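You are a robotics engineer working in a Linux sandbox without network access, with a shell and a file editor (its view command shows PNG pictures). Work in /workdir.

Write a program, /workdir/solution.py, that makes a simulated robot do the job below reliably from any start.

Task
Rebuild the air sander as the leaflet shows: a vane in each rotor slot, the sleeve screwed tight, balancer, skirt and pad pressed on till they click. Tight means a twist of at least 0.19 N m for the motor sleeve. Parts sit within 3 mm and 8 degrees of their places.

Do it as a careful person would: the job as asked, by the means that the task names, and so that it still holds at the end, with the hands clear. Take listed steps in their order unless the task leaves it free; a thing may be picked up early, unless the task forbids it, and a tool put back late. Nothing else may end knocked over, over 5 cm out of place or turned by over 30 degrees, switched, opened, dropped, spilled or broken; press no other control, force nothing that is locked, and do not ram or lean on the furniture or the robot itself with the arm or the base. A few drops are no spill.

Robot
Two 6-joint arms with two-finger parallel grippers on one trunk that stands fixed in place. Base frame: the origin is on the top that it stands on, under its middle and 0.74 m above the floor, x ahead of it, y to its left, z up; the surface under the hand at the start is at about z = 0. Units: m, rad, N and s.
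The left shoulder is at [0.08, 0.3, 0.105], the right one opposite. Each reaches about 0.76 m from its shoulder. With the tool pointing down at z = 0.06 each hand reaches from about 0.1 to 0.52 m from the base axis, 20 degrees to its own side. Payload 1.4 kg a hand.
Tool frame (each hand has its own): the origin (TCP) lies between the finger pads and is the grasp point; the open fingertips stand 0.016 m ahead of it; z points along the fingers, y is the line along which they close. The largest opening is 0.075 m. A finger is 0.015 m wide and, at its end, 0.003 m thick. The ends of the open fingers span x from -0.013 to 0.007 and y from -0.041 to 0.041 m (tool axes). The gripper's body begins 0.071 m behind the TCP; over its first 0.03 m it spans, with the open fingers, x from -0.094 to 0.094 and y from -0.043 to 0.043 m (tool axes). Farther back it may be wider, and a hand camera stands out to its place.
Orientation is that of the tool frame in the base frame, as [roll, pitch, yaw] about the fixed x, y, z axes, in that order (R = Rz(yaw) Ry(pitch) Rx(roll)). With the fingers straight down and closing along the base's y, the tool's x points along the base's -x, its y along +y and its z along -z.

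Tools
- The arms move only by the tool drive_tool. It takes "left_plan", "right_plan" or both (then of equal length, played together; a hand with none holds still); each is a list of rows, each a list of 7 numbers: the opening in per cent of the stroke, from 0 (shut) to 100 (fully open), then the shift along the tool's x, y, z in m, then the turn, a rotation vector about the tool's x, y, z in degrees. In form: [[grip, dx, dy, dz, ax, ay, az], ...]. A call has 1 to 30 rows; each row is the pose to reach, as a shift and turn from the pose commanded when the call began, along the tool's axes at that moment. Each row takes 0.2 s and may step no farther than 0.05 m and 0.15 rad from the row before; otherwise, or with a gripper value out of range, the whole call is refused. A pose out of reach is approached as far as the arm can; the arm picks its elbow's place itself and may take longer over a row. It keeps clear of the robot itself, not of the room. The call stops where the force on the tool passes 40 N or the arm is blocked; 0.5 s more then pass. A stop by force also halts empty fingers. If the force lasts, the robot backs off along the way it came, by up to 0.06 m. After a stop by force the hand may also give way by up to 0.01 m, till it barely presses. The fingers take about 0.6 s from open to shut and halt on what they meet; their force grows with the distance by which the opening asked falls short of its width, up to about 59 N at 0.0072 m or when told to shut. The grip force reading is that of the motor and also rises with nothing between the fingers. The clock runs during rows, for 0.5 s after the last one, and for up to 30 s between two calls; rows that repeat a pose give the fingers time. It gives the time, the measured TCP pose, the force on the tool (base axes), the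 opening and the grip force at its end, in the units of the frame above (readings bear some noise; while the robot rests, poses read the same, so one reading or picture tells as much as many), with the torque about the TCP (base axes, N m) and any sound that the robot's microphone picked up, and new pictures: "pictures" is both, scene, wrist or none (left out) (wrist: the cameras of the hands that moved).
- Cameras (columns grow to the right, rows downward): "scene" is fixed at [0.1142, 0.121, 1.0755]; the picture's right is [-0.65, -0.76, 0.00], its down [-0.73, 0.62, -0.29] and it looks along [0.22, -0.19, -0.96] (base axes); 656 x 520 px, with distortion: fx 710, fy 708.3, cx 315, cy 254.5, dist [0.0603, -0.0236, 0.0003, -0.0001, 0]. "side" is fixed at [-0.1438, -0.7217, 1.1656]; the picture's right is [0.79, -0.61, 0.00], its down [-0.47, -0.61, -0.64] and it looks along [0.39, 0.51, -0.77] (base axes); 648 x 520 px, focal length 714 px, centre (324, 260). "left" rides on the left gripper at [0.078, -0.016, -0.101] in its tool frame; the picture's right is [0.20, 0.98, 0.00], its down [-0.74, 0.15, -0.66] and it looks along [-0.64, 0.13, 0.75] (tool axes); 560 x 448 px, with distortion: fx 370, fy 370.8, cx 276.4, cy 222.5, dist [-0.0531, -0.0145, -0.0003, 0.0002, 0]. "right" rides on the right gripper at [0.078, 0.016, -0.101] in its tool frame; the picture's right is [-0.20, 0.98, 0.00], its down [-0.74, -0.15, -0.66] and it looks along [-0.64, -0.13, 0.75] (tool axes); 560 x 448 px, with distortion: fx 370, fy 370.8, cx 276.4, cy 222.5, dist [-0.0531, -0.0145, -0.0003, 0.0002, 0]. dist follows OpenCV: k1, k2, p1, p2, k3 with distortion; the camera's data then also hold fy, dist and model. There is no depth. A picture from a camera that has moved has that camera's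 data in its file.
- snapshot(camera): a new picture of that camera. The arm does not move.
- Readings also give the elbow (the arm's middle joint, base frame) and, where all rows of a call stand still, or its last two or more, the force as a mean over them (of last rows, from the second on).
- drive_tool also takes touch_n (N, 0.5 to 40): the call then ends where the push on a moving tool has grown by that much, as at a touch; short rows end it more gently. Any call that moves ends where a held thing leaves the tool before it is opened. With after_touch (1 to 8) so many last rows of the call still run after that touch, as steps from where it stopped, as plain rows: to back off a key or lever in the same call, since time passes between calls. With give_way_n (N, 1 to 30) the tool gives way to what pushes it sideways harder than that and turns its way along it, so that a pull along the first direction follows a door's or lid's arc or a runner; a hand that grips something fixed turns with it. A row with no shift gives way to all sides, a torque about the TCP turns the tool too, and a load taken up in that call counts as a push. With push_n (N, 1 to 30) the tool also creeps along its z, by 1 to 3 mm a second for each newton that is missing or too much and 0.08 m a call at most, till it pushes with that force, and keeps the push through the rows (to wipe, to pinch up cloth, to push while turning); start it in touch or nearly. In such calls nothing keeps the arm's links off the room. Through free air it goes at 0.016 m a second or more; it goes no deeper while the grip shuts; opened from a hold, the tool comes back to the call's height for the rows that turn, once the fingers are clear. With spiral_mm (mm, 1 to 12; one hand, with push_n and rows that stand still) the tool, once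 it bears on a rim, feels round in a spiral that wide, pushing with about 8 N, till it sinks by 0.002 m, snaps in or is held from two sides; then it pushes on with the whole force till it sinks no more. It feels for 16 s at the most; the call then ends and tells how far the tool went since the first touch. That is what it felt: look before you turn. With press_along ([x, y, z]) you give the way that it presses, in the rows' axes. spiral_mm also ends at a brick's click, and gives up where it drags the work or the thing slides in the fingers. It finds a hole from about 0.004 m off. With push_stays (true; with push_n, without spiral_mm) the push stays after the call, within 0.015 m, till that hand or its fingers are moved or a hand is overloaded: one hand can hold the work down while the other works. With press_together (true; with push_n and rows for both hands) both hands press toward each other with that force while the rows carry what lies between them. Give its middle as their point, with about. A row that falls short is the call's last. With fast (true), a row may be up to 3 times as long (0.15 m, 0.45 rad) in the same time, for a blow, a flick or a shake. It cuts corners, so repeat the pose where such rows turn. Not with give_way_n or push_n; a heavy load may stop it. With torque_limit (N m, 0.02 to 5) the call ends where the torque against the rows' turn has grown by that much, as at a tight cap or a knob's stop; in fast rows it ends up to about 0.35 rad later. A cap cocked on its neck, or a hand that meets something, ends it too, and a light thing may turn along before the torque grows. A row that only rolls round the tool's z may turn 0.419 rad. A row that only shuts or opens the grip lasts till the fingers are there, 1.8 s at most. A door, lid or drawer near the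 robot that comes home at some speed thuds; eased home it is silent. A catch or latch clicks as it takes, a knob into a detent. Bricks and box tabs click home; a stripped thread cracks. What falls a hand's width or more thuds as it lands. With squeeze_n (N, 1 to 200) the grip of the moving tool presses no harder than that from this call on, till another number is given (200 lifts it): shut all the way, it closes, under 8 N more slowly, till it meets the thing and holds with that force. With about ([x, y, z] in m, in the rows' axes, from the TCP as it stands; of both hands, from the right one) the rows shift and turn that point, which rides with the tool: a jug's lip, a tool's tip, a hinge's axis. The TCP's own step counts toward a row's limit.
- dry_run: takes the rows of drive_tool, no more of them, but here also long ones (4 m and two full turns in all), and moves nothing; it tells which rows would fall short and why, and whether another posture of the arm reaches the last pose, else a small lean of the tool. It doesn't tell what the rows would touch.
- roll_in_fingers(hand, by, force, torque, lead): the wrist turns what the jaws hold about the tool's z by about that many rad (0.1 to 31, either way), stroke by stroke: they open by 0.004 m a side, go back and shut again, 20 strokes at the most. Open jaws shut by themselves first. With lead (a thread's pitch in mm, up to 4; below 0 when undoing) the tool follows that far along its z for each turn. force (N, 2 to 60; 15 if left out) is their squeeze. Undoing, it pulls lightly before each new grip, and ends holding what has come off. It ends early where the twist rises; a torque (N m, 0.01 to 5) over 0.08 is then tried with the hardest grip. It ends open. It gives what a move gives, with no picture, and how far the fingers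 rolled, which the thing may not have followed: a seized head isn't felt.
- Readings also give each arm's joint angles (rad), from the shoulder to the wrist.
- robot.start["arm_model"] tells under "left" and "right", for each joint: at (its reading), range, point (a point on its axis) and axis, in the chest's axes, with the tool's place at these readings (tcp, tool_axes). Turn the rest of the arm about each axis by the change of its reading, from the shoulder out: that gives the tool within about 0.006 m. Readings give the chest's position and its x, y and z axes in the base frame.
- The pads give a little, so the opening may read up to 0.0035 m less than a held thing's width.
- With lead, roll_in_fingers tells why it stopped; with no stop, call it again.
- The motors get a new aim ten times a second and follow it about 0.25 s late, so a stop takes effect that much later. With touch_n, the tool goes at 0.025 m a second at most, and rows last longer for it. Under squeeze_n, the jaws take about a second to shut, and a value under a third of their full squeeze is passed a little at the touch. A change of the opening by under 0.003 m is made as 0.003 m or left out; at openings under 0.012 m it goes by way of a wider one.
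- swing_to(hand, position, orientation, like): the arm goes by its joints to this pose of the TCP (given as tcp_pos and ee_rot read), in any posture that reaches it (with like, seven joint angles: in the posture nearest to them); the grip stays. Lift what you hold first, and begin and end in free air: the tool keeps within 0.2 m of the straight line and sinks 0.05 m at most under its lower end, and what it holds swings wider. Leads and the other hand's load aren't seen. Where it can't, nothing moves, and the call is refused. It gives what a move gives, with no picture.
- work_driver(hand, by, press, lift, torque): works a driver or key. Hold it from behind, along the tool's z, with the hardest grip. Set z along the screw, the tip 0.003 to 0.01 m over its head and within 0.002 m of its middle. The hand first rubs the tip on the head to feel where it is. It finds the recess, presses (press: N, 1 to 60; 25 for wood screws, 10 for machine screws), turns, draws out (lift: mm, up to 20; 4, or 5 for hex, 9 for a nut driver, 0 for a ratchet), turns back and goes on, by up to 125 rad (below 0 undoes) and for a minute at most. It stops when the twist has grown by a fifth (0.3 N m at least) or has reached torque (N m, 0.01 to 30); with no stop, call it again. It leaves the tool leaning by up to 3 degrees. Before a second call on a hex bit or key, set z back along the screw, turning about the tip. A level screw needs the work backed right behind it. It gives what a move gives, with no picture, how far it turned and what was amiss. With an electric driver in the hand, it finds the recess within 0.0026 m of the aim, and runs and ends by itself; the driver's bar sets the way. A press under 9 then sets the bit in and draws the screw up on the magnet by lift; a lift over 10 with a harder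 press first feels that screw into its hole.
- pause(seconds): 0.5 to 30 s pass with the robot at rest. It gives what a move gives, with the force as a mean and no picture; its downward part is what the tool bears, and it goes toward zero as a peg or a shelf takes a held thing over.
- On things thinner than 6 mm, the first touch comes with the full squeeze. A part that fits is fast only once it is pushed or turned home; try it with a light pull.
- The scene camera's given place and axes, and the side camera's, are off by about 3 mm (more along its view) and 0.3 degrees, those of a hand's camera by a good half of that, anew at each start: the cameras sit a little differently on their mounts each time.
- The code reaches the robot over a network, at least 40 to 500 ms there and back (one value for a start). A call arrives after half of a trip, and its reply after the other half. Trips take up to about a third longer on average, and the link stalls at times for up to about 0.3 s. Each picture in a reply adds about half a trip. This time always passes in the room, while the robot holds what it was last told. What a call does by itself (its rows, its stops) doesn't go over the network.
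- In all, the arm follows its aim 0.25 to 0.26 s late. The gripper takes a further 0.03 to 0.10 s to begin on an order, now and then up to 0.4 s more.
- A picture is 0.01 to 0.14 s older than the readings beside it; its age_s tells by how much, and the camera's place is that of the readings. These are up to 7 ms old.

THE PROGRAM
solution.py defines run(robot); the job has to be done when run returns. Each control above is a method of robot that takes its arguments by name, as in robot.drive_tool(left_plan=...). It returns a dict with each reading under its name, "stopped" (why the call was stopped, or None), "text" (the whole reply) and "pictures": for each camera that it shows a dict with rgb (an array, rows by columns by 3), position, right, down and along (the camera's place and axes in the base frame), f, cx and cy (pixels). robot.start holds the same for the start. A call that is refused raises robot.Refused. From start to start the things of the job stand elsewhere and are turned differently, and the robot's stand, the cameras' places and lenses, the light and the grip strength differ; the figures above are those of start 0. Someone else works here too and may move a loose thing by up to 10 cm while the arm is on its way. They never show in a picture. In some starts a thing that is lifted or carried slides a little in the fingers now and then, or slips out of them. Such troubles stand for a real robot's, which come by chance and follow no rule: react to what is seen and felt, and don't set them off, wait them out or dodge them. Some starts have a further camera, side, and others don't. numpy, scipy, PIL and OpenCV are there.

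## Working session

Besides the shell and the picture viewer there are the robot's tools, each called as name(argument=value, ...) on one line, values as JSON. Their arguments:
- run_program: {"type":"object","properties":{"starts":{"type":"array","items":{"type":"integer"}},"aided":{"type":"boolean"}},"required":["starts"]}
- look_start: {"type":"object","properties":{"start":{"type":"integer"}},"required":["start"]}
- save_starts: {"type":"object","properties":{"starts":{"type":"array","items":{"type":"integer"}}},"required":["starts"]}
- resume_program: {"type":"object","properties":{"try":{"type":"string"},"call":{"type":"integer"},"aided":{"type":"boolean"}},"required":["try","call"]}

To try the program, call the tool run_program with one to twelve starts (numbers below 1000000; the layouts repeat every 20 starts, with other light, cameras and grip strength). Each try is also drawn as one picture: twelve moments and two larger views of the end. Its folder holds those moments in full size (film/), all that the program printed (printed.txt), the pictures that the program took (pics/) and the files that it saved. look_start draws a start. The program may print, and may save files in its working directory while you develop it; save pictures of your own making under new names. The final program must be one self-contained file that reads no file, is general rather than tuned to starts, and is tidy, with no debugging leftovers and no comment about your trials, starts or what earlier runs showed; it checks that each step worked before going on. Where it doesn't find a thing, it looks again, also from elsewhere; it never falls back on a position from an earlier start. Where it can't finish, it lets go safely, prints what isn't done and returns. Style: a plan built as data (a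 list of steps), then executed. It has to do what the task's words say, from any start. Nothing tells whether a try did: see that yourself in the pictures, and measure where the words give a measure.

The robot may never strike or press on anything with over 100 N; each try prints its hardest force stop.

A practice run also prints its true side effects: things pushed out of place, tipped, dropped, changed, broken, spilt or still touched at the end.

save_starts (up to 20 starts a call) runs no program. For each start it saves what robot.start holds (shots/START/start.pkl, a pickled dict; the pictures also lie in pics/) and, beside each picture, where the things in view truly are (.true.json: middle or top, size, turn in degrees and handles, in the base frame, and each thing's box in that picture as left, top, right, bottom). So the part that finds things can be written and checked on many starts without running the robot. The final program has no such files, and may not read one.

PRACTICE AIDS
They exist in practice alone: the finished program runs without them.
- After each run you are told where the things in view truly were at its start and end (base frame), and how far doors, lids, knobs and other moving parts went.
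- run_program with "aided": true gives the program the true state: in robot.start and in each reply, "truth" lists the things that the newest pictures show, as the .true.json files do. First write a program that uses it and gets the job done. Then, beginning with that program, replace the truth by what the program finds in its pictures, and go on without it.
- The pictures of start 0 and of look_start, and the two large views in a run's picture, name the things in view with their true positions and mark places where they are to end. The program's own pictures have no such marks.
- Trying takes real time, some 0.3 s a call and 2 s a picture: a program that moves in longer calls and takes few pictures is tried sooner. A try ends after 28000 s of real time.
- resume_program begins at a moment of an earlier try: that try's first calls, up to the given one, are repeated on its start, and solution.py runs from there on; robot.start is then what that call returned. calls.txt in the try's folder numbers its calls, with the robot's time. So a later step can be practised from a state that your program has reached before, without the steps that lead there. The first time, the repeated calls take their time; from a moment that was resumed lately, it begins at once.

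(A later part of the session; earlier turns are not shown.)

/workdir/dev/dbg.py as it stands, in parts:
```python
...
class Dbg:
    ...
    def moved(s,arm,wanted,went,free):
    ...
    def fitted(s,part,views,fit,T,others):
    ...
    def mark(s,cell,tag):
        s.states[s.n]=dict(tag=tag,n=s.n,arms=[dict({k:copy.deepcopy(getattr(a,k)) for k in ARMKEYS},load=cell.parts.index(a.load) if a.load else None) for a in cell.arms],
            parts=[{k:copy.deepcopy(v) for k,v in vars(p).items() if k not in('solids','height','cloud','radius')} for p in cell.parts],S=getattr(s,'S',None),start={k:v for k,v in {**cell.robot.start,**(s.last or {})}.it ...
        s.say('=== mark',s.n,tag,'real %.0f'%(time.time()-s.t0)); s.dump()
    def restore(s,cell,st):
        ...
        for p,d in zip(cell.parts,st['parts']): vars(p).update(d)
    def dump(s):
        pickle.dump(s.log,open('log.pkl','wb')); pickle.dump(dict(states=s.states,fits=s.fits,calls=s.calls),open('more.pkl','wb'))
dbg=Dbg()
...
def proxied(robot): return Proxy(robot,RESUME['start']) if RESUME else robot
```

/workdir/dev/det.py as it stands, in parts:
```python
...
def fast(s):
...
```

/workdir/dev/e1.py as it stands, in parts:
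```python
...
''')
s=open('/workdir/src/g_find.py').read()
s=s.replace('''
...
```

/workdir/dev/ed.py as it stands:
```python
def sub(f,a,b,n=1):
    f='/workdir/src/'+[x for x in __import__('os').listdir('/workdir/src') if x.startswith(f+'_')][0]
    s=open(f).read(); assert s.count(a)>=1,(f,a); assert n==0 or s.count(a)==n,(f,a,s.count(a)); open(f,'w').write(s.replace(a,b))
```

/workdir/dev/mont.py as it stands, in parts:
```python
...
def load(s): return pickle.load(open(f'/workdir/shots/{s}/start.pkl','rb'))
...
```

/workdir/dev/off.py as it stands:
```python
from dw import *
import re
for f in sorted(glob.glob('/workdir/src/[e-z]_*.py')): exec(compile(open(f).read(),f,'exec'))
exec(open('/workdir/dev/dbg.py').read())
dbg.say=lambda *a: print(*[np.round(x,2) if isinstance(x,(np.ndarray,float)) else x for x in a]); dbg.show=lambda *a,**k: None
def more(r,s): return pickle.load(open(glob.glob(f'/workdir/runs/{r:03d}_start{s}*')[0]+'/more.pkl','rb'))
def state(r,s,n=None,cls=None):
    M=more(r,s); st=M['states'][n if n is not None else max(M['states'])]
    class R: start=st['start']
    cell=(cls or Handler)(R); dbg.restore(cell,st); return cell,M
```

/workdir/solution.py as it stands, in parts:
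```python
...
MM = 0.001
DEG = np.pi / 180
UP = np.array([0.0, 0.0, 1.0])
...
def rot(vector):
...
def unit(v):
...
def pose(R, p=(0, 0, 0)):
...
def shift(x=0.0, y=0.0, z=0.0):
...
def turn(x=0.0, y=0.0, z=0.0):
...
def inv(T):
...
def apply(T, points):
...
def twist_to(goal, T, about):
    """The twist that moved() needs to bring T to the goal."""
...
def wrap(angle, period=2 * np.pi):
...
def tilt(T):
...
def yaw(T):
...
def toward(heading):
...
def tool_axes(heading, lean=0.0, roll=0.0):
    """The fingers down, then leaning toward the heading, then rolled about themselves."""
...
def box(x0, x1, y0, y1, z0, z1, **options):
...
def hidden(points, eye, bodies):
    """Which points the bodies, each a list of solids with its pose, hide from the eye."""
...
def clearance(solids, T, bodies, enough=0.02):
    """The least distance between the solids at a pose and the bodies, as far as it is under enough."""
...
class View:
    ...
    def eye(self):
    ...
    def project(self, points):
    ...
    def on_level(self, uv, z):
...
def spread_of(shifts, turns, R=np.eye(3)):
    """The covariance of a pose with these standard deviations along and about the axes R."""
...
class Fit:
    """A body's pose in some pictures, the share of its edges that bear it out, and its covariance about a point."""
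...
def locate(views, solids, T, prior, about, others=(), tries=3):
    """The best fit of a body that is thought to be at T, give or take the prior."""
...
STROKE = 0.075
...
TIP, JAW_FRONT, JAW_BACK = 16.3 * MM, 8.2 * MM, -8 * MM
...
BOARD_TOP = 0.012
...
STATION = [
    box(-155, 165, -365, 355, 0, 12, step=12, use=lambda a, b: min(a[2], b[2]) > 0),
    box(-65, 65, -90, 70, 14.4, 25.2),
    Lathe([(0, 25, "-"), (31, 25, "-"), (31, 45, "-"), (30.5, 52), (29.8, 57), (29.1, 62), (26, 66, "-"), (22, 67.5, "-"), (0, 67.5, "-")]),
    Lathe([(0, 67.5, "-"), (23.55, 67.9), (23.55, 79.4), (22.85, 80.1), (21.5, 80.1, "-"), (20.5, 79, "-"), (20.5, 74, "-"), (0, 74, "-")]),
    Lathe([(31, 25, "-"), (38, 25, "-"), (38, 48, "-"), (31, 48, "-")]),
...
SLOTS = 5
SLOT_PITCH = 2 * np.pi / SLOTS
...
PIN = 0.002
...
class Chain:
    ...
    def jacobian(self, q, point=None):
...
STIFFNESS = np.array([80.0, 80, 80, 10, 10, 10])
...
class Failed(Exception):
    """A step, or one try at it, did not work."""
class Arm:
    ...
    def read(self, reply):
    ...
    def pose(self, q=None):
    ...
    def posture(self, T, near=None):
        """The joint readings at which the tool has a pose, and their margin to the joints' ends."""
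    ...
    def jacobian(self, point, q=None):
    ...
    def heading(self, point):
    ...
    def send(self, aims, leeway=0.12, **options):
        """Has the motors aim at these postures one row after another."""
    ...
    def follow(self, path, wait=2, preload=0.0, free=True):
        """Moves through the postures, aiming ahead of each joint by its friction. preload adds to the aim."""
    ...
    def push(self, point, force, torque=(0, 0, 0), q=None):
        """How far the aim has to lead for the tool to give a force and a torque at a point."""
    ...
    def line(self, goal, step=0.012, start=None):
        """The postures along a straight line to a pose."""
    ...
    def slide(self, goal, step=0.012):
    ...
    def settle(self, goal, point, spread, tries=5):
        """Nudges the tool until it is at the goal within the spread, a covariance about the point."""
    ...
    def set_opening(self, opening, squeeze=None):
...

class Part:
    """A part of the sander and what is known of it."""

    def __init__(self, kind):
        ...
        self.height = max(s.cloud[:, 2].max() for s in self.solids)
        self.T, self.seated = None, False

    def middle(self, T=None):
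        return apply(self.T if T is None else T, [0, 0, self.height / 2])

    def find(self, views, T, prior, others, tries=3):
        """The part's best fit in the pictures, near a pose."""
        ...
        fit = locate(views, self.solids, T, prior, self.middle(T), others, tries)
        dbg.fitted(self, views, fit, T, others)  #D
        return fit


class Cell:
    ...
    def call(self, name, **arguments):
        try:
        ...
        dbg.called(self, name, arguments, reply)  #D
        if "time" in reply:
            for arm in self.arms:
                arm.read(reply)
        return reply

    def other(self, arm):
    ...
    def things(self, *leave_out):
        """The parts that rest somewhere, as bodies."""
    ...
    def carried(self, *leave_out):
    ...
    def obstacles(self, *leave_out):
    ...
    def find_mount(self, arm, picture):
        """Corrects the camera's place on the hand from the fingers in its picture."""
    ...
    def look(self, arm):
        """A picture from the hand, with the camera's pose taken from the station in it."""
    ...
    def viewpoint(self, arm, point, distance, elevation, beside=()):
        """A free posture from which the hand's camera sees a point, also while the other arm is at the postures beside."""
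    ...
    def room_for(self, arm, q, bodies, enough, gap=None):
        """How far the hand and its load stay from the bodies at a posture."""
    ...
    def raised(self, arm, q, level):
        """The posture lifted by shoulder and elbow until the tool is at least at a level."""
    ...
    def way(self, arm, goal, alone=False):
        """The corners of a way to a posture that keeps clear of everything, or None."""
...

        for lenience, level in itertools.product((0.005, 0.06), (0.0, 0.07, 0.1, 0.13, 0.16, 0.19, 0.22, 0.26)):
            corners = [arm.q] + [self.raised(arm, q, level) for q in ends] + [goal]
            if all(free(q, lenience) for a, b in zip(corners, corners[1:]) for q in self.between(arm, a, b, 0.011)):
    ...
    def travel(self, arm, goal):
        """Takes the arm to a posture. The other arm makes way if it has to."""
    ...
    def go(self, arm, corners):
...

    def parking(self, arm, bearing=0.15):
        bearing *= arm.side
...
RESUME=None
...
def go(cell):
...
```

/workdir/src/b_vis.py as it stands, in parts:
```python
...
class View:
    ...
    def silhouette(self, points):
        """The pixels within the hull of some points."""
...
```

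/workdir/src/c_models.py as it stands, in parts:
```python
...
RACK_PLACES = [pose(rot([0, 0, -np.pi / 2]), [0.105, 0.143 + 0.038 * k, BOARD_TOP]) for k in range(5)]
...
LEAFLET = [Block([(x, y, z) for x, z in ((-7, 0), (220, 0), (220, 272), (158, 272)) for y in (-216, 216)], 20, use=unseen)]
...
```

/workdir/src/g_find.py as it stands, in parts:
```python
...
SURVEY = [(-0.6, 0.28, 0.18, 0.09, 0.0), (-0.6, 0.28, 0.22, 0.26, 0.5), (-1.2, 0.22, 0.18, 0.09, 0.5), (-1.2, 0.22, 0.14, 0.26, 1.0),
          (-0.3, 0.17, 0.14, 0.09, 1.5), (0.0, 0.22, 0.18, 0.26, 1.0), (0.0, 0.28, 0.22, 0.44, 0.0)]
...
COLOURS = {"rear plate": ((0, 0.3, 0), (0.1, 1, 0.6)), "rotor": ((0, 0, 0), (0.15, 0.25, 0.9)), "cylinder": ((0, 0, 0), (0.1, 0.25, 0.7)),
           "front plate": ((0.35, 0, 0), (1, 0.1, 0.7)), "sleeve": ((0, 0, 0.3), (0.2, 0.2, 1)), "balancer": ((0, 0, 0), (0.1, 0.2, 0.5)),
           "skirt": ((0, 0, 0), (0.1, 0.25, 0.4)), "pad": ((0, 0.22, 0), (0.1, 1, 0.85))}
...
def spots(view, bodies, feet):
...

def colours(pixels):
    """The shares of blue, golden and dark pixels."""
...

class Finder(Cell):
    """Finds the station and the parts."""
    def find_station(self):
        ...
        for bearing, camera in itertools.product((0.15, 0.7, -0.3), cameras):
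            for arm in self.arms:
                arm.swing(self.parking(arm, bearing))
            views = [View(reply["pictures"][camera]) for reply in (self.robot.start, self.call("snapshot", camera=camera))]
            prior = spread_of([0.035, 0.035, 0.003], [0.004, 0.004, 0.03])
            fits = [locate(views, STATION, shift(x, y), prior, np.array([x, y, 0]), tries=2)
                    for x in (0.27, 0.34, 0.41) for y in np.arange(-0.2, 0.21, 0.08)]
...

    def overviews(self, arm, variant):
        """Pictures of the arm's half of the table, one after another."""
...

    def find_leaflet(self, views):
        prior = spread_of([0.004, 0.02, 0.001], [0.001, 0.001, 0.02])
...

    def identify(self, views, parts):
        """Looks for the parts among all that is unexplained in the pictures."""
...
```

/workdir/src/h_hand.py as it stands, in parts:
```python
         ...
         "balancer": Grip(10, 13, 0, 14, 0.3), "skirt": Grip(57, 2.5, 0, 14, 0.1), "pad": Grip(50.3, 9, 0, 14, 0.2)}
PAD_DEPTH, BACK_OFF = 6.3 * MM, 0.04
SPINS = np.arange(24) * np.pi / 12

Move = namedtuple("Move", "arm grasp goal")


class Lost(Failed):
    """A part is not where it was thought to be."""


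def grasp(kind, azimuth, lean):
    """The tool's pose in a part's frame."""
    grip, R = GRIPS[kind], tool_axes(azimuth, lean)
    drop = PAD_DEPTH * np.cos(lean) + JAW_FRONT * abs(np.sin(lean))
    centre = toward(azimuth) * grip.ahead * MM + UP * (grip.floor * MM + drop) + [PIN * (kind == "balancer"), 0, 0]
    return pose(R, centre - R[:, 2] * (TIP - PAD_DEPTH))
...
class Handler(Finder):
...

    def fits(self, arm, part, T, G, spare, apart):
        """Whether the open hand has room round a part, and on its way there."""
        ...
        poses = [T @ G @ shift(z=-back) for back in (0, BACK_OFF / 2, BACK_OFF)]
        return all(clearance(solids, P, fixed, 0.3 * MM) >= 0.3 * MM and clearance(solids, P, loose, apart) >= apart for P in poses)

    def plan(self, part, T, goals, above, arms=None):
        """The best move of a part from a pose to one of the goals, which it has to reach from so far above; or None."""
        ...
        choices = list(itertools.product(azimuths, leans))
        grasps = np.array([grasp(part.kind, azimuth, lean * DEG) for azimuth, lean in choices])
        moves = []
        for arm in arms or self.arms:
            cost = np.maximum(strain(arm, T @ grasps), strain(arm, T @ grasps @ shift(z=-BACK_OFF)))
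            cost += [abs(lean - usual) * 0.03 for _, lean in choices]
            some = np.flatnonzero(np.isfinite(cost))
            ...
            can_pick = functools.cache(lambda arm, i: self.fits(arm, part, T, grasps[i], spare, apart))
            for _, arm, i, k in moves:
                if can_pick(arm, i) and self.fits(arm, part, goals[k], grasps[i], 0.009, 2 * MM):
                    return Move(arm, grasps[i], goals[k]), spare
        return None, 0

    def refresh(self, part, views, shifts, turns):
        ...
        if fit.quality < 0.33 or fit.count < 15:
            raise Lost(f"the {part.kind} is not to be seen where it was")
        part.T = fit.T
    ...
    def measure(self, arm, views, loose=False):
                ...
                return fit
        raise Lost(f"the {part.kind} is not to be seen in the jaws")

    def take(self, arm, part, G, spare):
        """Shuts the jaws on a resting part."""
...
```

```bash
cd /workdir/dev; cat > e4.py <<'E'
from ed import sub
# cell
sub('f','''        self.T, self.seated = None, False

''','''        self.period = {"rotor": SLOT_PITCH, "vane": np.pi, "balancer": 2 * np.pi}.get(kind, 1e-6)
        self.T, self.last, self.seated, self.clicked = None, None, False, False

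    def like(self, T, other):
        """Of the poses in which the part looks as it does at T, the one nearest to the other."""
        angle = yaw(inv(T) @ other)
        return T @ turn(z=angle - wrap(angle, self.period))

    def lose(self):
        if self.T is not None:
            self.T, self.last = None, self.T

''')
sub('f','''        if "time" in reply:
            for arm in self.arms:
                arm.read(reply)
''','''        for arm in self.arms:
            arm.read(reply)
            if arm.load and any(sound in str(reply.get("heard")) for sound in ("snap", "click")):
                arm.load.clicked = True
''')
sub('f','''        for lenience, level in itertools.product((0.005, 0.06), (0.0, 0.07, 0.1, 0.13, 0.16, 0.19, 0.22, 0.26)):
''','''        levels = [0.0, 0.07, 0.1, 0.13, 0.16, 0.19, 0.22, 0.26]
        if np.linalg.norm((places[0] - places[1])[:2]) > 0.08:
            levels = levels[3 if arm.load else 2:]
        for lenience, level in itertools.product((0.005, 0.06), levels):
''')
sub('f','''class Part:''','''class Lost(Failed):
    """A part is not where it was thought to be."""

    def __init__(self, part, where):
        super().__init__(f"the {part.kind} is not {where}")
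        self.part = part


class Part:''')
sub('f','''    def parking(self''','''    def park(self, arm):
        self.travel(arm, self.parking(arm))

    def parking(self''')
# finder
s=open('/workdir/src/g_find.py').read()
a=s.index('def colours(pixels)'); b=s.index('class Finder')
s=s[:a]+'''def colour_match(part, view, T, others):
    """How well the colours in a part's outline suit the part, from 0 to 1."""
    uv = np.argwhere(view.silhouette(apply(T, part.cloud)))[:, ::-1]
    if len(uv) < 50:
        return 0.0
    uv = uv[::len(uv) // 150 + 1]
    uv = uv[~hidden(view.on_level(uv, part.middle(T)[2]), view.eye, others + view.screens)]
    if len(uv) < 15:
        return 0.0
    pixels = view.smooth[uv[:, 1], uv[:, 0]]
    (red, green, blue), dark = np.log(pixels + 4).T, pixels[:, 1] < 70
    shares = np.mean([blue - red > 0.3, (2 * green - red - blue > 0.16) & (red - blue > 0.2) & ~dark, dark], 1)
    least, most = COLOURS[part.kind]
    return max(1 - 4 * np.maximum(np.maximum(least - shares, shares - most), 0).sum(), 0)


'''+s[b:]
a=s.index('    def overviews(self'); b=s.index('    def find_leaflet')
s=s[:a]+'''    def look_at(self, arm, point, distance, elevation):
        """A list with a picture of a point, or an empty one where the arm cannot get a view."""
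        try:
            self.travel(arm, self.viewpoint(arm, point, distance, elevation))
        except Failed:
            return []
        return [self.look(arm)]

    def survey(self, arm, variant):
        """Pictures of the arm's half of the table."""
        arm.opening = STROKE
        views = self.look_at(arm, UP * 0.04, 0.27, 0.75)
        for bearing, radius, height, lean, swerve in SURVEY:
            bearing = (bearing + (0, 0.2, -0.2)[variant % 3]) * arm.side
            q, margin = arm.posture(pose(tool_axes(bearing + swerve * arm.side, lean), arm.foot * [1, 1, 0] + toward(bearing) * radius + UP * height))
            corners = self.way(arm, q) if margin > -0.1 else None
            if corners:
                self.go(arm, corners)
                views.append(self.look(arm))
        self.park(arm)
        return views

'''+s[b:]
a=s.index('    def identify(self')
s=s[:a]+'''    def missing(self):
        return [part for part in self.parts if part.T is None]

    def identify(self, views):
        """Looks for the missing parts among all that is unexplained in the pictures."""
        known, found = self.things() + self.carried(), []
        others = [(STATION, np.eye(4))] + known
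        parts = [part for part in self.missing() if part.kind != "vane"]
        for view in views if parts else ():
            for (uv, centre), part in itertools.product(spots(view, known + self.room[1:], [arm.foot for arm in self.arms]), parts):
                for T, prior in rests(part, view, centre):
                    fit = locate([view], part.solids, T, prior, part.middle(T), others, tries=1)
                    explained = cv2.dilate(view.silhouette(apply(fit.T, part.cloud)), np.ones((7, 7)))[uv[:, 1], uv[:, 0]].mean()
                    score = fit.score * explained * min(fit.count / 80, 1)
                    if score > 0.22:
                        found.append((score * colour_match(part, view, fit.T, others), part, fit.T))
        confirmed = []
        for score, part, T in sorted(found, key=lambda entry: -entry[0]):
            if score > 0.22 and sum(part is entry[1] for entry in confirmed) < 12:
                fit = Fit(views, part.solids, T, spread_of(3 * MM, 0.04), part.middle(T), others)
                confirmed.append((np.sqrt(score * max(fit.score, 0)), part, fit.T))
                dbg.conf.append((score, fit.score, part, fit.T))  #D
        for score, part, T in sorted(confirmed, key=lambda entry: -entry[0]):
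            if part.T is None and score > 0.33 and self.possible(part, T):
                part.T = T
                dbg.say("found", part.kind, score, T[:3, 3] * 1e3, "tilt", tilt(T) / DEG)  #D

    def identify_vanes(self, views):
        """Looks for the missing vanes in the rack."""
        for T in RACK_PLACES:
            vane = next((part for part in self.missing() if part.kind == "vane"), None)
            if vane and self.possible(vane, T):
                fit = vane.find(views, T, spread_of(MM, 0.02), self.obstacles(), 1)
                if fit.quality > 0.25 and fit.count > 15:
                    vane.T = T

    def find_parts(self, variant=0):
        """Looks the whole table over for the missing parts."""
        views = [view for arm in self.arms if not arm.load for view in self.survey(arm, variant)]
        if len(self.room) > 2:
            self.find_leaflet(views)
        self.identify_vanes(views)
        self.identify(views)
        self.identify(views)

    def sight(self, part, view):
        """Finds a resting part anew in a close picture, in whatever way it rests now."""
        old = part.last if part.T is None else part.T
        others, slim = self.obstacles(part) + self.carried(), part.kind == "vane"
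        ways = [(old, spread_of((1.2 if slim else 4) * MM, [0.03, 0.03, 0.08]))]
        if not slim and np.hypot(*old[:2, 3]) > 0.03:
            pixels = [centre for _, centre in spots(view, self.things(part) + self.room[1:], [arm.foot for arm in self.arms])]
            ways += [way for pixel in pixels + [view.project(part.middle(old))] for way in rests(part, view, pixel)]
        fits = [part.find([view], T, prior, others, 2, False) for T, prior in ways]
        scores = [fit.score * min(fit.count / (15 if slim else 60), 1) * (slim or colour_match(part, view, fit.T, others)) for fit in fits]
        fit = fits[np.argmax(scores)]
        dbg.fitted(part, [view], fit, old, others); dbg.say("sight", part.kind, max(scores), np.argmax(scores), len(ways))  #D
        if max(scores) < 0.28:
            raise Lost(part, "where it was")
        part.T = part.like(fit.T, old)

    def find_again(self, part):
        """Looks for a part round its last place, then all over the table."""
        if part.last is not None:
            place = part.middle(part.last)
            for arm in sorted(self.arms, key=lambda arm: np.linalg.norm(arm.foot - place)):
                if not arm.load and np.linalg.norm(arm.foot - place) < 0.6:
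                    arm.opening = STROKE
                    for view in self.look_at(arm, place, 0.27, 0.8):
                        try:
                            return self.sight(part, view)
                        except Lost:
                            continue
        for variant in (1, 2, 0):
            self.find_parts(variant)
            if part.T is not None:
                return
        raise Failed(f"the {part.kind} is not to be found")
'''
open('/workdir/src/g_find.py','w').write(s)
sub('f','def find(self, views, T, prior, others, tries=3):','def find(self, views, T, prior, others, tries=3, log=True):')
sub('f','        dbg.fitted(self, views, fit, T, others)  #D','        log and dbg.fitted(self, views, fit, T, others)  #D')
# handler
s=open('/workdir/src/h_hand.py').read()
a=s.index('Move = namedtuple'); b=s.index('def grasp(')
s=s[:a]+'''Move = namedtuple("Move", "arm grasp goal spare cost")


'''+s[b:]
s=s.replace("JAW_FRONT * abs(np.sin(lean))","max(JAW_FRONT * np.sin(lean), -0.019 * np.sin(lean))")
a=s.index('    def plan(self'); b=s.index('        grasps = np.array')
s=s[:a]+'''    def plan(self, part, T, goals, above):
        """The best move of a part from a pose to one of the goals, which it has to reach from so far above; or None."""
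        usual = GRIPS[part.kind].lean
        if part.kind == "vane":
            azimuths, leans = (0, np.pi), (usual, usual + 4)
        elif tilt(T) > LYING:
            azimuths, leans = np.arctan2(T[2, 1], T[2, 0]) + np.array([0, np.pi]), (-90, -80, 48, 54, 60, 70, 80, 90)
        else:
            azimuths, leans = SPINS, usual + np.array([0, 8, 16, -8, -16])
        choices = list(itertools.product(azimuths, leans))
'''+s[b:]
s=s.replace("for arm in arms or self.arms:","for arm in self.arms:").replace("abs(lean - usual) * 0.03","abs(abs(lean) - usual) * 0.03")
s=s.replace("for _, arm, i, k in moves:","for cost, arm, i, k in moves:").replace("return Move(arm, grasps[i], goals[k]), spare\n        return None, 0","return Move(arm, grasps[i], goals[k], spare, cost + (spare < 0.01))\n        return None")
s=s.replace("PAD_DEPTH, BACK_OFF = 6.3 * MM, 0.04","PAD_DEPTH, BACK_OFF, LYING = 6.3 * MM, 0.04, 1.0")
s=s.replace('raise Lost(f"the {part.kind} is not to be seen where it was")','raise Lost(part, "where it was")').replace('raise Lost(f"the {part.kind} is not to be seen in the jaws")','raise Lost(part, "to be seen in the jaws")')
a=s.index('    def take(self')
s=s[:a]+'''    def approach(self, part, move):
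        """Brings the open jaws in front of a part. Tells whether the part still is as the move was planned for."""
        arm, expected = move.arm, part.T
        arm.set_opening(opening(part.kind, move.spare), 200)
        self.travel(arm, arm.posture(part.T @ move.grasp @ shift(z=-BACK_OFF))[0])
        self.sight(part, self.look(arm))
        change = twist_to(part.T, expected, part.middle(expected))
        return np.linalg.norm(change[:3]) < 7 * MM and np.linalg.norm(change[3:]) < 0.17

    def take(self, part, move):
        """Shuts the jaws on a resting part."""
        arm, G, slim = move.arm, move.grasp, part.kind == "vane"
        arm.slide(shift(z=2 * MM) @ part.T @ G)
        for _ in range(3):
            self.refresh(part, [self.look(arm)], (0.6 if slim else 1.5) * MM, 0.012)
            goal = part.T @ G
            point = apply(goal, [0, 0, TIP])
            off = np.linalg.norm(twist_to(goal, arm.pose(), point)[:3])
            arm.settle(goal, point, spread_of(np.array([1.0, 1.0, 0.9]) * MM, 0.03))
            if off < 4 * MM:
                break
        arm.hold = inv(arm.pose()) @ part.T
        arm.hold[1, 3] = inv(G)[1, 3]
        arm.set_opening(0.0)
        dbg.say("shut", part.kind, arm.gap * 1e3, dbg.last[arm.hand + "_grip_force"])  #D
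        if not self.grips(arm, part):
            arm.set_opening(opening(part.kind, move.spare))
            raise Lost(part, "between the jaws")
        arm.load = part

    def grips(self, arm, part):
        return -5 * MM < arm.gap - GRIPS[part.kind].width * MM < 2 * MM

    def lift(self, arm):
        """Lifts the load a little, or all the way where it sits on the sander, and sees how it is held."""
        T = arm.pose() @ arm.hold
        arm.weight = GRIPS[arm.load.kind].weight
        arm.slide(shift(z=max(0.02, 0.147 - T[2, 3]) if np.hypot(*T[:2, 3]) < 0.03 else 0.02) @ arm.pose())
        self.measure(arm, [self.look(arm)], loose=True)
        dbg.say("hold", arm.hold[:3, 3] * 1e3, "gap", arm.gap * 1e3)  #D

    def height(self, arm, goal):
        """How far the load is over the goal."""
        return (arm.pose() @ arm.hold)[2, 3] - goal[2, 3]

    def sink(self, arm, depth):
        """Lowers the load by the shoulder alone, which keeps it on its line."""
        step = np.eye(6)[1] * -depth / arm.jacobian((arm.pose() @ arm.hold)[:3, 3])[2, 1]
        arm.follow(np.linspace(arm.q, arm.q + step, int(abs(depth) / (3 * MM)) + 2)[1:], free=False)

    def release(self, arm, spare=0.009):
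        part = arm.load
        part.T = arm.pose() @ arm.hold
        arm.weight = 0.0
        arm.set_opening(opening(part.kind, spare))
        arm.load = None
        arm.slide(shift(z=0.008) @ arm.pose() @ shift(z=-0.025))

    def best_goal(self, arm, goals, above):
        """The goal that is easiest to reach with the load as it is held, or None."""
        tools = np.array(goals) @ inv(arm.hold)
        cost = strain(arm, tools) + strain(arm, shift(z=above) @ tools)
        for k in np.argsort(cost):
            if np.isfinite(cost[k]) and self.fits(arm, arm.load, goals[k], inv(arm.hold), 0.004, MM, -MM):
                return goals[k]
        return None

    def free_rests(self, part, T):
        """For each free place on the board, the nearest to T first, the poses in which the part may be laid there."""
        axis = unit(T[:3, 2] * [1, 1, 0]) if tilt(T) > LYING else UP
        R = rot(np.cross(T[:3, 2], axis) / np.sinc(np.arccos(min(T[:3, 2] @ axis, 1)) / np.pi)) @ T[:3, :3]
        centred = pose(R) @ shift(z=-part.height / 2)
        level = BOARD_TOP - apply(centred, part.cloud)[:, 2].min()
        ball = [box(-1, 1, -1, 1, -1, 1, use=unseen)]
        bodies, wanted = [(STATION[1:], np.eye(4))] + self.room[1:] + self.things(part), np.hypot(part.radius, part.height / 2) + 0.018
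        places = [np.array([x, y, 0.025]) for x in np.arange(-0.11, 0.13, 0.03) for y in np.arange(-0.32, 0.32, 0.03)]
        for place in sorted(places, key=lambda place: np.linalg.norm(place - T[:3, 3])):
            if clearance(ball, shift(*place), bodies, wanted) >= wanted:
                yield [shift(*place[:2], level) @ turn(z=angle) @ centred for angle in SPINS[::2]]

    def lay_down(self, arm, goal):
        """Lays the load on the board."""
        self.travel(arm, arm.posture(shift(z=0.015) @ goal @ inv(arm.hold))[0])
        self.measure(arm, [self.look(arm)])
        arm.slide(shift(z=0.004) @ goal @ inv(arm.hold), 0.006)
        self.sink(arm, self.height(arm, goal) + 3 * MM)
        self.release(arm, 0.018)

    def put_aside(self, arm):
        for goals in self.free_rests(arm.load, arm.pose() @ arm.hold):
            goal = self.best_goal(arm, goals, 0.02)
            if goal is not None:
                return self.lay_down(arm, goal)
        raise Failed(f"there is no place to put the {arm.load.kind}")

    def stopover(self, part, goals, above):
        """A move to a place on the board from which the part can go on to one of the goals."""
        moves = []
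        for options in itertools.islice(self.free_rests(part, part.T), 0, 60, 3):
            onward = [(self.plan(part, T, goals, above), T) for T in options[::1 if part.period > 0.1 else 12]]
            for second, T in sorted((entry for entry in onward if entry[0]), key=lambda entry: entry[0].cost)[:3]:
                first = self.plan(part, part.T, [T] if part.period > 0.1 else options, 0.02)
                moves += [first._replace(cost=first.cost + 2 * second.cost)] if first else []
            if len(moves) > 8:
                break
        if not moves:
            raise Failed(f"the {part.kind} cannot be reached")
        return min(moves, key=lambda move: move.cost)

    def fetch(self, part, goals, above):
        """Picks a part up in such a way that it can go to one of the goals."""
        for _ in range(6):
            direct = self.plan(part, part.T, goals, above)
            move = direct or self.stopover(part, goals, above)
            dbg.say("plan", part.kind, move.arm.hand, "direct" if direct else "stopover", "lean %.0f" % (np.arccos(-move.grasp[2, 2]) / DEG), move.cost, move.spare, move.arm.posture(part.T @ move.grasp)[0], move.arm.posture(move.goal @ move.grasp)[0])  #D
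            if self.approach(part, move):
                self.take(part, move)
                self.lift(move.arm)
                if direct:
                    return
                self.lay_down(move.arm, move.goal)
        raise Failed(f"the {part.kind} could not be picked up")


'''
s=s.replace("def fits(self, arm, part, T, G, spare, apart):","def fits(self, arm, part, T, G, spare, apart, near=0.3 * MM):").replace("fixed, 0.3 * MM) >= 0.3 * MM","fixed, near) >= near")
open('/workdir/src/h_hand.py','w').write(s)
s=open('dbg.py').read().replace("'radius')","'radius','period')").replace("S=getattr(s,'S',None),","S=getattr(s,'S',None),cell=dict(room=[T for _,T in cell.room[1:]],slots={k:cell.parts.index(v) for k,v in getattr(cell,'slots',{}).items()},step=getattr(s,'step',0)),")
s=s.replace("    def dump(s):","""        if 'cell' in st:
            cell.room[1:]=[(LEAFLET,T) for T in st['cell']['room']]; cell.slots={k:cell.parts[v] for k,v in st['cell']['slots'].items()}
    def dump(s):""")
open('dbg.py','w').write(s)
E
python3 e4.py
cat > /workdir/src/i_build.py <<'E'
# ---------------------------------------------------------------- building

# action: what is done. base: the part that guides this one. The rest in mm: the level at which the part is let go, how far
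# over it the part enters its fit and clears all below it, and how closely it is lined up along its own x and y.
Step = namedtuple("Step", "action kind base level entry clear play")

VANE_DROP, SLEEVE_TIGHT, THREAD_PITCH = 13 * MM, 70.5 * MM, 1.5 * MM
HOVER = 3.5 * MM
PECKS = np.array([0, 0, 0.4, -0.4, 0, 0.8, -0.8]) * MM


def in_slot(rotor, slot):
    """The pose of a vane that sits in a slot."""
    return pose(rot([0, 0, yaw(rotor) + slot * SLOT_PITCH]), apply(rotor, [0, 0, 0.03])) @ shift(x=0.011, z=-0.02)


class Builder(Handler):
    """Carries out the steps of the plan."""

    def __init__(self, robot):
        super().__init__(robot)
        self.slots = {}

    def holder(self, part):
        return next((arm for arm in self.arms if arm.load is part), None)

    def both(self, arm):
        return [self.look(arm), self.look(self.other(arm))]

    def seats(self, step):
        """The poses in which the step's part may be let go."""
        base = self.part(step.base).T if step.base else np.eye(4)
        if step.kind == "vane":
            return [shift(z=VANE_DROP) @ in_slot(base, slot) @ turn(z=flip) for slot in range(SLOTS) if slot not in self.slots for flip in (0, np.pi)]
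        x, y, _ = apply(base, [PIN * (step.base == "balancer"), 0, (step.level + step.entry) * MM - base[2, 3]])
        return [shift(x, y, step.level * MM) @ turn(z=angle) for angle in ([-np.pi / 2] if step.kind == "balancer" else SPINS)]

    def watch_base(self, step, goal, views):
        """The goal, corrected by where the pictures show the guiding part."""
        if step.base:
            try:
                self.refresh(self.part(step.base), views, 0.3 * MM, [0.005, 0.005, 0.04 if step.kind == "vane" else 0.02])
            except Lost:
                return goal
            self.turn_vanes_along()
        return min(self.seats(step), key=lambda seat: np.abs(seat - goal).sum())

    def post_observer(self, arm, goal, above):
        """Puts the other hand where its camera watches the load go to the goal."""
        beside = [arm.posture(shift(z=z) @ goal @ inv(arm.hold))[0] for z in (0, above)]
        observer = self.other(arm)
        observer.opening = STROKE
        self.travel(observer, self.viewpoint(observer, goal[:3, 3] + UP * above / 2, 0.2, 0.5, beside))

    def align(self, arm, step, goal, offset, play):
        """Looks and nudges until the foot of the load is at an offset from the goal. Returns the goal as last seen."""
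        spin = {"vane": 0.03, "balancer": 0.05}.get(step.kind, 0.3)
        spread = spread_of([*play, max(1.4 * MM, 2 * play[0])], [0.03, 0.03, spin], goal[:3, :3])
        for looks_left in range(7, -1, -1):
            views = self.both(arm)
            self.measure(arm, views)
            goal = self.watch_base(step, goal, views)
            aim = goal @ offset
            off = twist_to(aim, arm.pose() @ arm.hold, aim[:3, 3])
            dbg.say("align", np.r_[off[:3] @ goal[:3, :3], off[3:]] * 1e3)  #D
            if off @ np.linalg.solve(spread, off) < 2.0 or not looks_left:
                return goal
            arm.settle(aim @ inv(arm.hold), aim[:3, 3], spread * 0.6, 1)

    def lower(self, arm, step, goal):
        """Lowers the load into its fit. Tells whether it went in."""
        self.sink(arm, min(self.height(arm, goal) + 2 * MM, 0.012))
        dbg.say("sunk", self.height(arm, goal) * 1e3, (arm.aim - arm.q) * 1e3)  #D
        if step.entry > 12 and self.height(arm, goal) < (step.entry - 1) * MM:
            arm.follow(arm.line(shift(z=-self.height(arm, goal) - 3 * MM) @ arm.pose(), 0.004), free=False)
            dbg.say("sunk more", self.height(arm, goal) * 1e3, (arm.aim - arm.q) * 1e3)  #D
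        self.measure(arm, self.both(arm))
        dbg.say("seen", twist_to(arm.pose() @ arm.hold, goal, goal[:3, 3]) * 1e3)  #D
        if step.action == "press":
            return self.push_home(arm, step, goal)
        return self.height(arm, goal) < min(0.55 * step.entry, 4) * MM

    def push_home(self, arm, step, goal):
        """Presses on the load harder and harder until it clicks."""
        home = arm.posture(shift(z=-self.height(arm, goal)) @ arm.pose(), arm.q)[0]
        for force in range(4, 37, 4):
            if arm.load.clicked or (force > 12 and self.height(arm, goal) > (step.entry - 3) * MM):
                break
            lead = arm.push(goal[:3, 3], -UP * force)
            arm.send([home + lead + arm.lead(lead)] * 2, 0.6)
            dbg.say("press", force, self.height(arm, goal) * 1e3, dbg.last[arm.hand + "_ft_force"])  #D
        arm.send([home + arm.lag.mean(0)] * 2, 0.6)
        return arm.load.clicked

    def insert(self, arm, step, goals):
        """Takes the load to its seat and lets it go there."""
        above, play = (step.clear + 10) * MM, np.array(step.play) * MM
        goal = self.best_goal(arm, goals, above)
        if goal is None:
            self.put_aside(arm)
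            raise Failed(f"the {step.kind} had to be taken anew")
        self.post_observer(arm, goal, above)
        self.travel(arm, arm.posture(shift(z=above) @ goal @ inv(arm.hold))[0])
        dbg.mark(self, step.kind + " above")  #D
        goal = self.align(arm, step, goal, shift(z=above), np.full(2, (1.2 if step.clear > step.entry + 5 else 4) * MM))
        for peck in PECKS:
            hover = shift(0, peck, step.entry * MM + HOVER)
            arm.slide(goal @ hover @ inv(arm.hold), 0.006)
            goal = self.align(arm, step, goal, hover, play)
            if self.lower(arm, step, goal):
                self.release(arm)
                return goal
            dbg.say("BLOCKED", step.kind)  #D
        raise Failed(f"the {step.kind} would not go in")

    def sits(self, part, step):
        """Whether a part, as last seen, is where the step puts it."""
        off = np.abs(part.T[:3, 3] - self.seats(step)[0][:3, 3])
        dbg.say("sits?", part.kind, off * 1e3, tilt(part.T) / DEG, part.clicked)  #D
        if step.action == "press":
            return part.clicked and off.max() < 3 * MM
        return off[:2].max() < 2 * MM and off[2] < (2.5 if part.kind == "sleeve" else 1.3) * MM and tilt(part.T) < 3 * DEG

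    def place(self, step):
        part = self.part(step.kind)
        if not self.holder(part):
            if part.T is None:
                self.find_again(part)
            part.seated = self.sits(part, step)
            if part.seated:
                return
            part.clicked = False
            self.fetch(part, self.seats(step), (step.clear + 10) * MM)
        arm = self.holder(part)
        goal = self.insert(arm, step, self.seats(step))
        part.T = pose(rot([0, 0, yaw(part.T)]), goal[:3, 3])
        self.refresh(part, self.both(arm), np.array([1, 1, 2]) * MM, [0.025, 0.025, 0.05])
        part.seated = self.sits(part, step)
        if not part.seated:
            raise Failed(f"the {part.kind} does not sit right")

    press = place

    # The vanes.

    def turn_vanes_along(self):
        for slot, vane in self.slots.items():
            vane.T = in_slot(self.part("rotor").T, slot)

    def spin_rotor(self, angle):
        rotor = self.part("rotor")
        rest = rotor.T
        move = self.plan(rotor, rest, [rest @ turn(z=angle)], 0)
        if not move or not self.approach(rotor, move):
            raise Failed("the rotor cannot be turned")
        arm = move.arm
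        self.take(rotor, move)
        turns = np.linspace(0, angle, int(abs(angle) / 0.1) + 2)[1:]
        arm.follow(arm.posture(np.array([moved(arm.pose(), np.r_[0, 0, 0, 0, 0, a], rest[:3, 3]) for a in turns]), arm.q)[0], free=False)
        self.release(arm)
        rotor.T = pose(rot([0, 0, yaw(rotor.T)]), rest[:3, 3])
        self.turn_vanes_along()
        self.refresh(rotor, [self.look(arm)], 0.4 * MM, [0.01, 0.01, 0.1])
        self.turn_vanes_along()

    def drop_in(self, step):
        """Puts one more vane into the rotor, turning an empty slot toward the arm if none is at hand."""
        loose = [part for part in self.parts if part.kind == "vane" and not part.seated]
        vane = min(loose, key=lambda part: -1 if self.holder(part) else 9 if part.T is None else np.linalg.norm(part.T[:2, 3]))
        if not self.holder(vane):
            if vane.T is None:
                self.find_again(vane)
            arm = min(self.arms, key=lambda arm: np.linalg.norm(arm.foot - vane.middle()))
            for _ in range(3):
                turns = [wrap(np.pi + arm.heading(np.zeros(3)) - np.arctan2(seat[1, 3], seat[0, 3])) for seat in self.seats(step)]
                goals = [seat for seat, angle in zip(self.seats(step), turns) if abs(angle) < 1.25]
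                if goals and self.plan(vane, vane.T, goals, (step.clear + 10) * MM):
                    break
                angle = min(turns, key=abs)
                self.spin_rotor(np.clip(angle + np.sign(angle) * 0.6 * (len(loose) > 1), -2, 2))
            self.fetch(vane, goals or self.seats(step), (step.clear + 10) * MM)
        arm = self.holder(vane)
        goal = self.insert(arm, step, self.seats(step))
        views = self.both(arm)
        self.watch_base(step, goal, views)
        slot = min(range(SLOTS), key=lambda slot: np.linalg.norm((in_slot(self.part("rotor").T, slot) - goal)[:2, 3]))
        seat, others = in_slot(self.part("rotor").T, slot), self.obstacles(vane)
        fits = [vane.find(views, shift(z=z) @ seat, spread_of(np.array([1, 0.3, 2.5]) * MM, [0.02, 0.05, 0.02], seat[:3, :3]), others, 2) for z in (0, 0.006, 0.012)]
        best = max(fits, key=lambda fit: fit.score)
        dbg.say("vane sits?", slot, [(round(f.score, 2), round((f.T[2, 3] - seat[2, 3]) * 1e3, 1)) for f in fits])  #D
        if best.quality < 0.25:
            raise Lost(vane, "in its slot")
        vane.T = best.T
        if best.T[2, 3] - seat[2, 3] > 2.5 * MM:
            raise Failed("a vane stands proud of its slot")
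        vane.seated, self.slots[slot] = True, vane

    # The sleeve.

    def screw(self, step):
        """Turns the sleeve down stroke by stroke, with a grip so light that it slips once the sleeve is well tight."""
        sleeve = self.part(step.kind)

        def ring(arm, first, last):
            angles = np.linspace(first, last, int(abs(last - first) / 0.12) + 2) + arm.heading(np.zeros(3))
            return np.array([shift(z=sleeve.T[2, 3] - 4 * MM) @ grasp(sleeve.kind, angle, 12 * DEG) for angle in angles])

        choices = [(strain(arm, ring(arm, -sweep, sweep)).max() - 9 * sweep, arm, sweep) for arm in self.arms for sweep in (1.6, 1.3, 1.0, 0.7)]
        cost, arm, sweep = min(choices, key=lambda choice: choice[0])
        if not np.isfinite(cost):
            raise Failed("the sleeve cannot be reached")
        self.park(self.other(arm))
        arm.set_opening(STROKE, 200)
        self.travel(arm, arm.posture(ring(arm, 0, 0)[0] @ shift(z=-BACK_OFF))[0])
        self.look(arm)
        arm.slide(ring(arm, 0, 0)[0])
        angle, squeeze = 0.0, 8
        for _ in range(int(45 / sweep / 2) + 4):
            arm.follow(arm.posture(ring(arm, angle, sweep))[0])
            idle = abs(arm.aim - arm.q)[5]
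            self.refresh(sleeve, [self.look(arm)], np.array([0.3, 0.3, 1]) * MM, [0.01, 0.01, 0.05])
            low = sleeve.T[2, 3] < SLEEVE_TIGHT + 1.5 * MM
            arm.set_opening(0.0, squeeze)
            arm.send([arm.aim], 0.6)
            start, twist = arm.pose(), 0.0
            for turns in np.split(np.linspace(0, -2 * sweep, 29)[1:], 2):
                arm.follow(arm.posture(np.array([moved(start, np.r_[0, 0, a * THREAD_PITCH / (2 * np.pi), 0, 0, a], np.zeros(3)) for a in turns]))[0], free=False)
                angle, twist = sweep + turns[-1], (abs(arm.aim - arm.q)[5] - idle) * STIFFNESS[5]
                dbg.say("stroke", squeeze, sleeve.T[2, 3] * 1e3, tilt(sleeve.T) / DEG, "idle", idle * 1e3, "twist", twist, dbg.last[arm.hand + "_torque"], arm.gap * 1e3, dbg.last[arm.hand + "_grip_force"])  #D
                if twist > 0.32:
                    break
            arm.set_opening(STROKE, 200)
            if twist > 0.32 and low:
                arm.slide(arm.pose() @ shift(z=-BACK_OFF))
                self.refresh(sleeve, [self.look(arm)], np.array([0.3, 0.3, 1]) * MM, [0.01, 0.01, 0.05])
                return
            if low and twist > 0.1:
                squeeze = min(squeeze + 8, 32)
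        raise Failed("the sleeve did not come tight")

    # When something has gone wrong.

    def recover(self, failure):
        """Brings both hands into free air and forgets what can no longer be trusted."""
        for arm in self.arms:
            part = arm.load
            if part and part.seated:
                self.release(arm)
            elif part and not (self.grips(arm, part) and self.still_held(arm)):
                part.T, arm.load, arm.weight = arm.pose() @ arm.hold, None, 0.0
                part.lose()
            elif part and part.clicked:
                self.release(arm)
            if not arm.load:
                arm.set_opening(max(arm.opening, min(arm.gap + 0.01, STROKE)), 200)
            if self.room_for(arm, arm.q, self.obstacles(), 0.015) < 0.015:
                arm.follow([self.raised(arm, arm.q, arm.pose()[2, 3] + 0.01 * k) for k in range(1, 5)], free=False)
        if isinstance(failure, Lost) and not failure.part.seated and not self.holder(failure.part):
            failure.part.lose()

    def still_held(self, arm):
        """Whether a vane, too thin to tell by the jaws' gap, is still to be seen between them."""
        try:
            return arm.load.kind != "vane" or self.measure(arm, [self.look(arm)], loose=True)
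        except Lost:
            return False

    def attempt(self, work, *arguments, tries=6):
        """Does a piece of work, with fresh tries after failures. Returns the last failure, or None."""
        failure = None
        for _ in range(tries):
            try:
                if failure:
                    self.recover(failure)
                work(*arguments)
                return None
            except Failed as new_failure:
                failure = new_failure
                dbg.say("FAILED", failure); dbg.mark(self, "failed")  #D
        return failure

    def set_up(self):
        for arm in self.arms:
            self.find_mount(arm, self.robot.start["pictures"][arm.hand])
        self.find_station()
        self.find_parts()

    def clear_hands(self):
        for arm in self.arms:
            if arm.load:
                self.put_aside(arm)
        for arm in self.arms:
            self.park(arm)


E
cat > /workdir/src/j_run.py <<'E'
# ---------------------------------------------------------------- the job

PLAN = [Step("place", "rear plate", None, 74, 6.1, 6.1, (0.45, 0.45)),
        Step("place", "rotor", "rear plate", 81, 10, 10, (0.45, 0.45)),
        Step("place", "cylinder", "rear plate", 88.7, 2.3, 48.3, (0.35, 0.35)),
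        *[Step("drop_in", "vane", "rotor", 104, 7, 8, (0.55, 0.28))] * SLOTS,
        Step("place", "front plate", "rotor", 111, 26, 26, (0.4, 0.4)),
        Step("place", "sleeve", None, 76, 4, 61, (0.45, 0.45)),
        Step("screw", "sleeve", None, 76, 4, 61, None),
        Step("press", "balancer", "rotor", 127, 10, 10, (0.4, 0.4)),
        Step("press", "skirt", "sleeve", 119.3, 6.5, 30, (0.4, 0.4)),
        Step("press", "pad", "balancer", 139, 8, 8, (0.4, 0.4))]


def run(robot):
    builder, left = Builder(robot), list(PLAN)
    failure = builder.attempt(builder.set_up, tries=3)
    while left and not failure:
        failure = builder.attempt(getattr(builder, left[0].action), left[0])
        if not failure:
            left.pop(0)
    if failure:
        print(f"Stopped because {failure}. Not done:", ", ".join(f"{step.action} {step.kind}" for step in left))
    if builder.attempt(builder.clear_hands, tries=3):
        print("The hands could not be cleared.")


E
cat > y1.py <<'E'
STOP=99
def run(robot):
    b=Builder(proxied(robot)); first=0; failure=None
    try:
        if RESUME: dbg.restore(b,RESUME); first=RESUME['cell']['step']
        else: failure=b.attempt(b.set_up,tries=2)
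        for i in range(first,min(STOP,len(PLAN))):
            if failure: break
            dbg.step=i; dbg.mark(b,'STEP %d %s'%(i,PLAN[i].kind))
            failure=b.attempt(getattr(b,PLAN[i].action),PLAN[i],tries=4)
        print('failure',failure,'at',getattr(dbg,'step',None)); dbg.step=getattr(dbg,'step',0)+(not failure); dbg.mark(b,'END')
        b.attempt(b.clear_hands,tries=2)
    except Exception:
        import traceback; dbg.say('CRASH',traceback.format_exc()); print(traceback.format_exc()[-400:])
    finally: dbg.dump(); print('real %.0f'%(time.time()-dbg.t0))
E
sed -i 's/cat dev\/xlib.py dev\/\$1/cat dev\/$1/' mk; sed -i 's/cls or Handler/cls or Builder/' off.py; ./mk y1.py; python3 -m pyflakes ../solution.py 2>/dev/null | head
cat > d3.py <<'E'
from det import *
say=dbg.say; dbg.say=lambda *a:None
for s in map(int,sys.argv[1:]):
    cell,V,tr=fast(s); t0=time.time(); dbg.conf=[]; dbg.fits=[]; cell.find_leaflet(V); cell.identify_vanes(V); print([round(f['quality'],2) for f in dbg.fits])
    P=[p for p in cell.parts if p.kind!='vane']; cell.identify(V); cell.identify(V); out=[]
    for p in P:
        t=tr[p.kind][0]; e=lambda T: np.linalg.norm(p.middle(T)-t[0])*1e3
        C=[(c[0],c[1],e(c[3])) for c in dbg.conf if c[2] is p]; k=lambda c:c[0]*c[1]
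        good=max([c for c in C if c[2]<8],key=k,default=(0,0,0)); bad=max([c for c in C if c[2]>20],key=k,default=(0,0,0))
        out.append(f"{p.kind[:4]} %.0f/%.0f "%(k(good)**.5*100,max(k(bad),0)**.5*100)+(f"e{e(p.T):.0f}" if p.T is not None else 'MISSING'))
    print(s,' | '.join(out),f'{time.time()-t0:.0f}s',flush=True)
    pickle.dump(([p.T for p in cell.parts],cell.room[1][1]),open(f'/tmp/found{s}.pkl','wb'))
E
export OMP_NUM_THREADS=1 OPENBLAS_NUM_THREADS=1; (timeout 550 python3 d3.py 20 21 22 23 24 29 > o3.txt &  timeout 550 python3 d3.py 26 27 31 37 38 39 > o4.txt; wait); cat o3.txt o4.txt
```

```text
[np.float64(0.66), np.float64(0.65), np.float64(0.64), np.float64(0.63), np.float64(0.66)]
20 rear 60/30 e2 | roto 56/34 e1 | cyli 68/58 e4 | fron 75/0 e1 | slee 68/0 e1 | bala 60/39 e3 | skir 81/30 e1 | pad 76/0 e2 81s
[np.float64(0.72), np.float64(0.69), np.float64(0.7), np.float64(0.7), np.float64(0.73)]
21 rear 68/0 e1 | roto 57/23 e0 | cyli 72/31 e1 | fron 78/0 e1 | slee 65/18 e1 | bala 44/26 e3 | skir 73/34 e2 | pad 41/24 e1 79s
[np.float64(0.75), np.float64(0.75), np.float64(0.74), np.float64(0.74), np.float64(0.74)]
22 rear 59/31 e1 | roto 55/0 e0 | cyli 71/31 e0 | fron 56/0 e1 | slee 75/18 e1 | bala 49/26 e4 | skir 66/32 e2 | pad 68/31 e0 62s
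[np.float64(0.65), np.float64(0.65), np.float64(0.66), np.float64(0.65), np.float64(0.62)]
23 rear 61/25 e4 | roto 67/0 e0 | cyli 80/36 e2 | fron 72/0 e1 | slee 73/23 e1 | bala 53/0 e4 | skir 72/0 e1 | pad 62/0 e1 74s
[np.float64(0.71), np.float64(0.58), np.float64(0.68), np.float64(0.69), np.float64(0.68)]
24 rear 55/33 e1 | roto 52/32 e1 | cyli 60/38 e0 | fron 62/0 e1 | slee 70/19 e1 | bala 49/29 e3 | skir 76/36 e0 | pad 70/0 e2 59s
[np.float64(0.6), np.float64(0.63), np.float64(0.63), np.float64(0.62), np.float64(0.61)]
29 rear 60/26 e0 | roto 46/26 e2 | cyli 58/40 e1 | fron 72/0 e1 | slee 58/21 e1 | bala 40/32 e3 | skir 69/32 e2 | pad 64/34 e1 83s
[np.float64(0.67), np.float64(0.68), np.float64(0.68), np.float64(0.69), np.float64(0.7)]
26 rear 56/25 e1 | roto 62/25 e1 | cyli 63/34 e0 | fron 74/0 e1 | slee 64/0 e1 | bala 54/0 e3 | skir 61/38 e1 | pad 59/26 e4 56s
[np.float64(0.75), np.float64(0.76), np.float64(0.75), np.float64(0.76), np.float64(0.75)]
27 rear 53/25 e1 | roto 62/37 e2 | cyli 71/46 e0 | fron 60/0 e1 | slee 73/0 e1 | bala 56/0 e3 | skir 75/16 e1 | pad 63/0 e2 59s
[np.float64(0.69), np.float64(0.69), np.float64(0.67), np.float64(0.68), np.float64(0.71)]
31 rear 56/28 e1 | roto 63/0 e1 | cyli 49/38 e1 | fron 75/0 e1 | slee 67/29 e1 | bala 52/26 e3 | skir 79/0 e2 | pad 71/26 e0 85s
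[np.float64(0.62), np.float64(0.68), np.float64(0.66), np.float64(0.69), np.float64(0.67)]
37 rear 52/30 e1 | roto 60/27 e1 | cyli 52/25 e0 | fron 69/0 e1 | slee 71/21 e0 | bala 42/27 e6 | skir 53/39 e1 | pad 56/35 e2 84s
[np.float64(0.67), np.float64(0.67), np.float64(0.68), np.float64(0.69), np.float64(0.69)]
38 rear 48/25 e0 | roto 52/33 e1 | cyli 52/0 e1 | fron 60/0 e1 | slee 69/17 e1 | bala 57/27 e2 | skir 77/31 e1 | pad 68/0 e1 53s
[np.float64(0.69), np.float64(0.72), np.float64(0.71), np.float64(0.71), np.float64(0.73)]
39 rear 56/0 e1 | roto 38/27 e1 | cyli 71/49 e1 | fron 64/0 e1 | slee 71/36 e1 | bala 48/0 e3 | skir 74/48 e1 | pad 65/25 e1 66s
```

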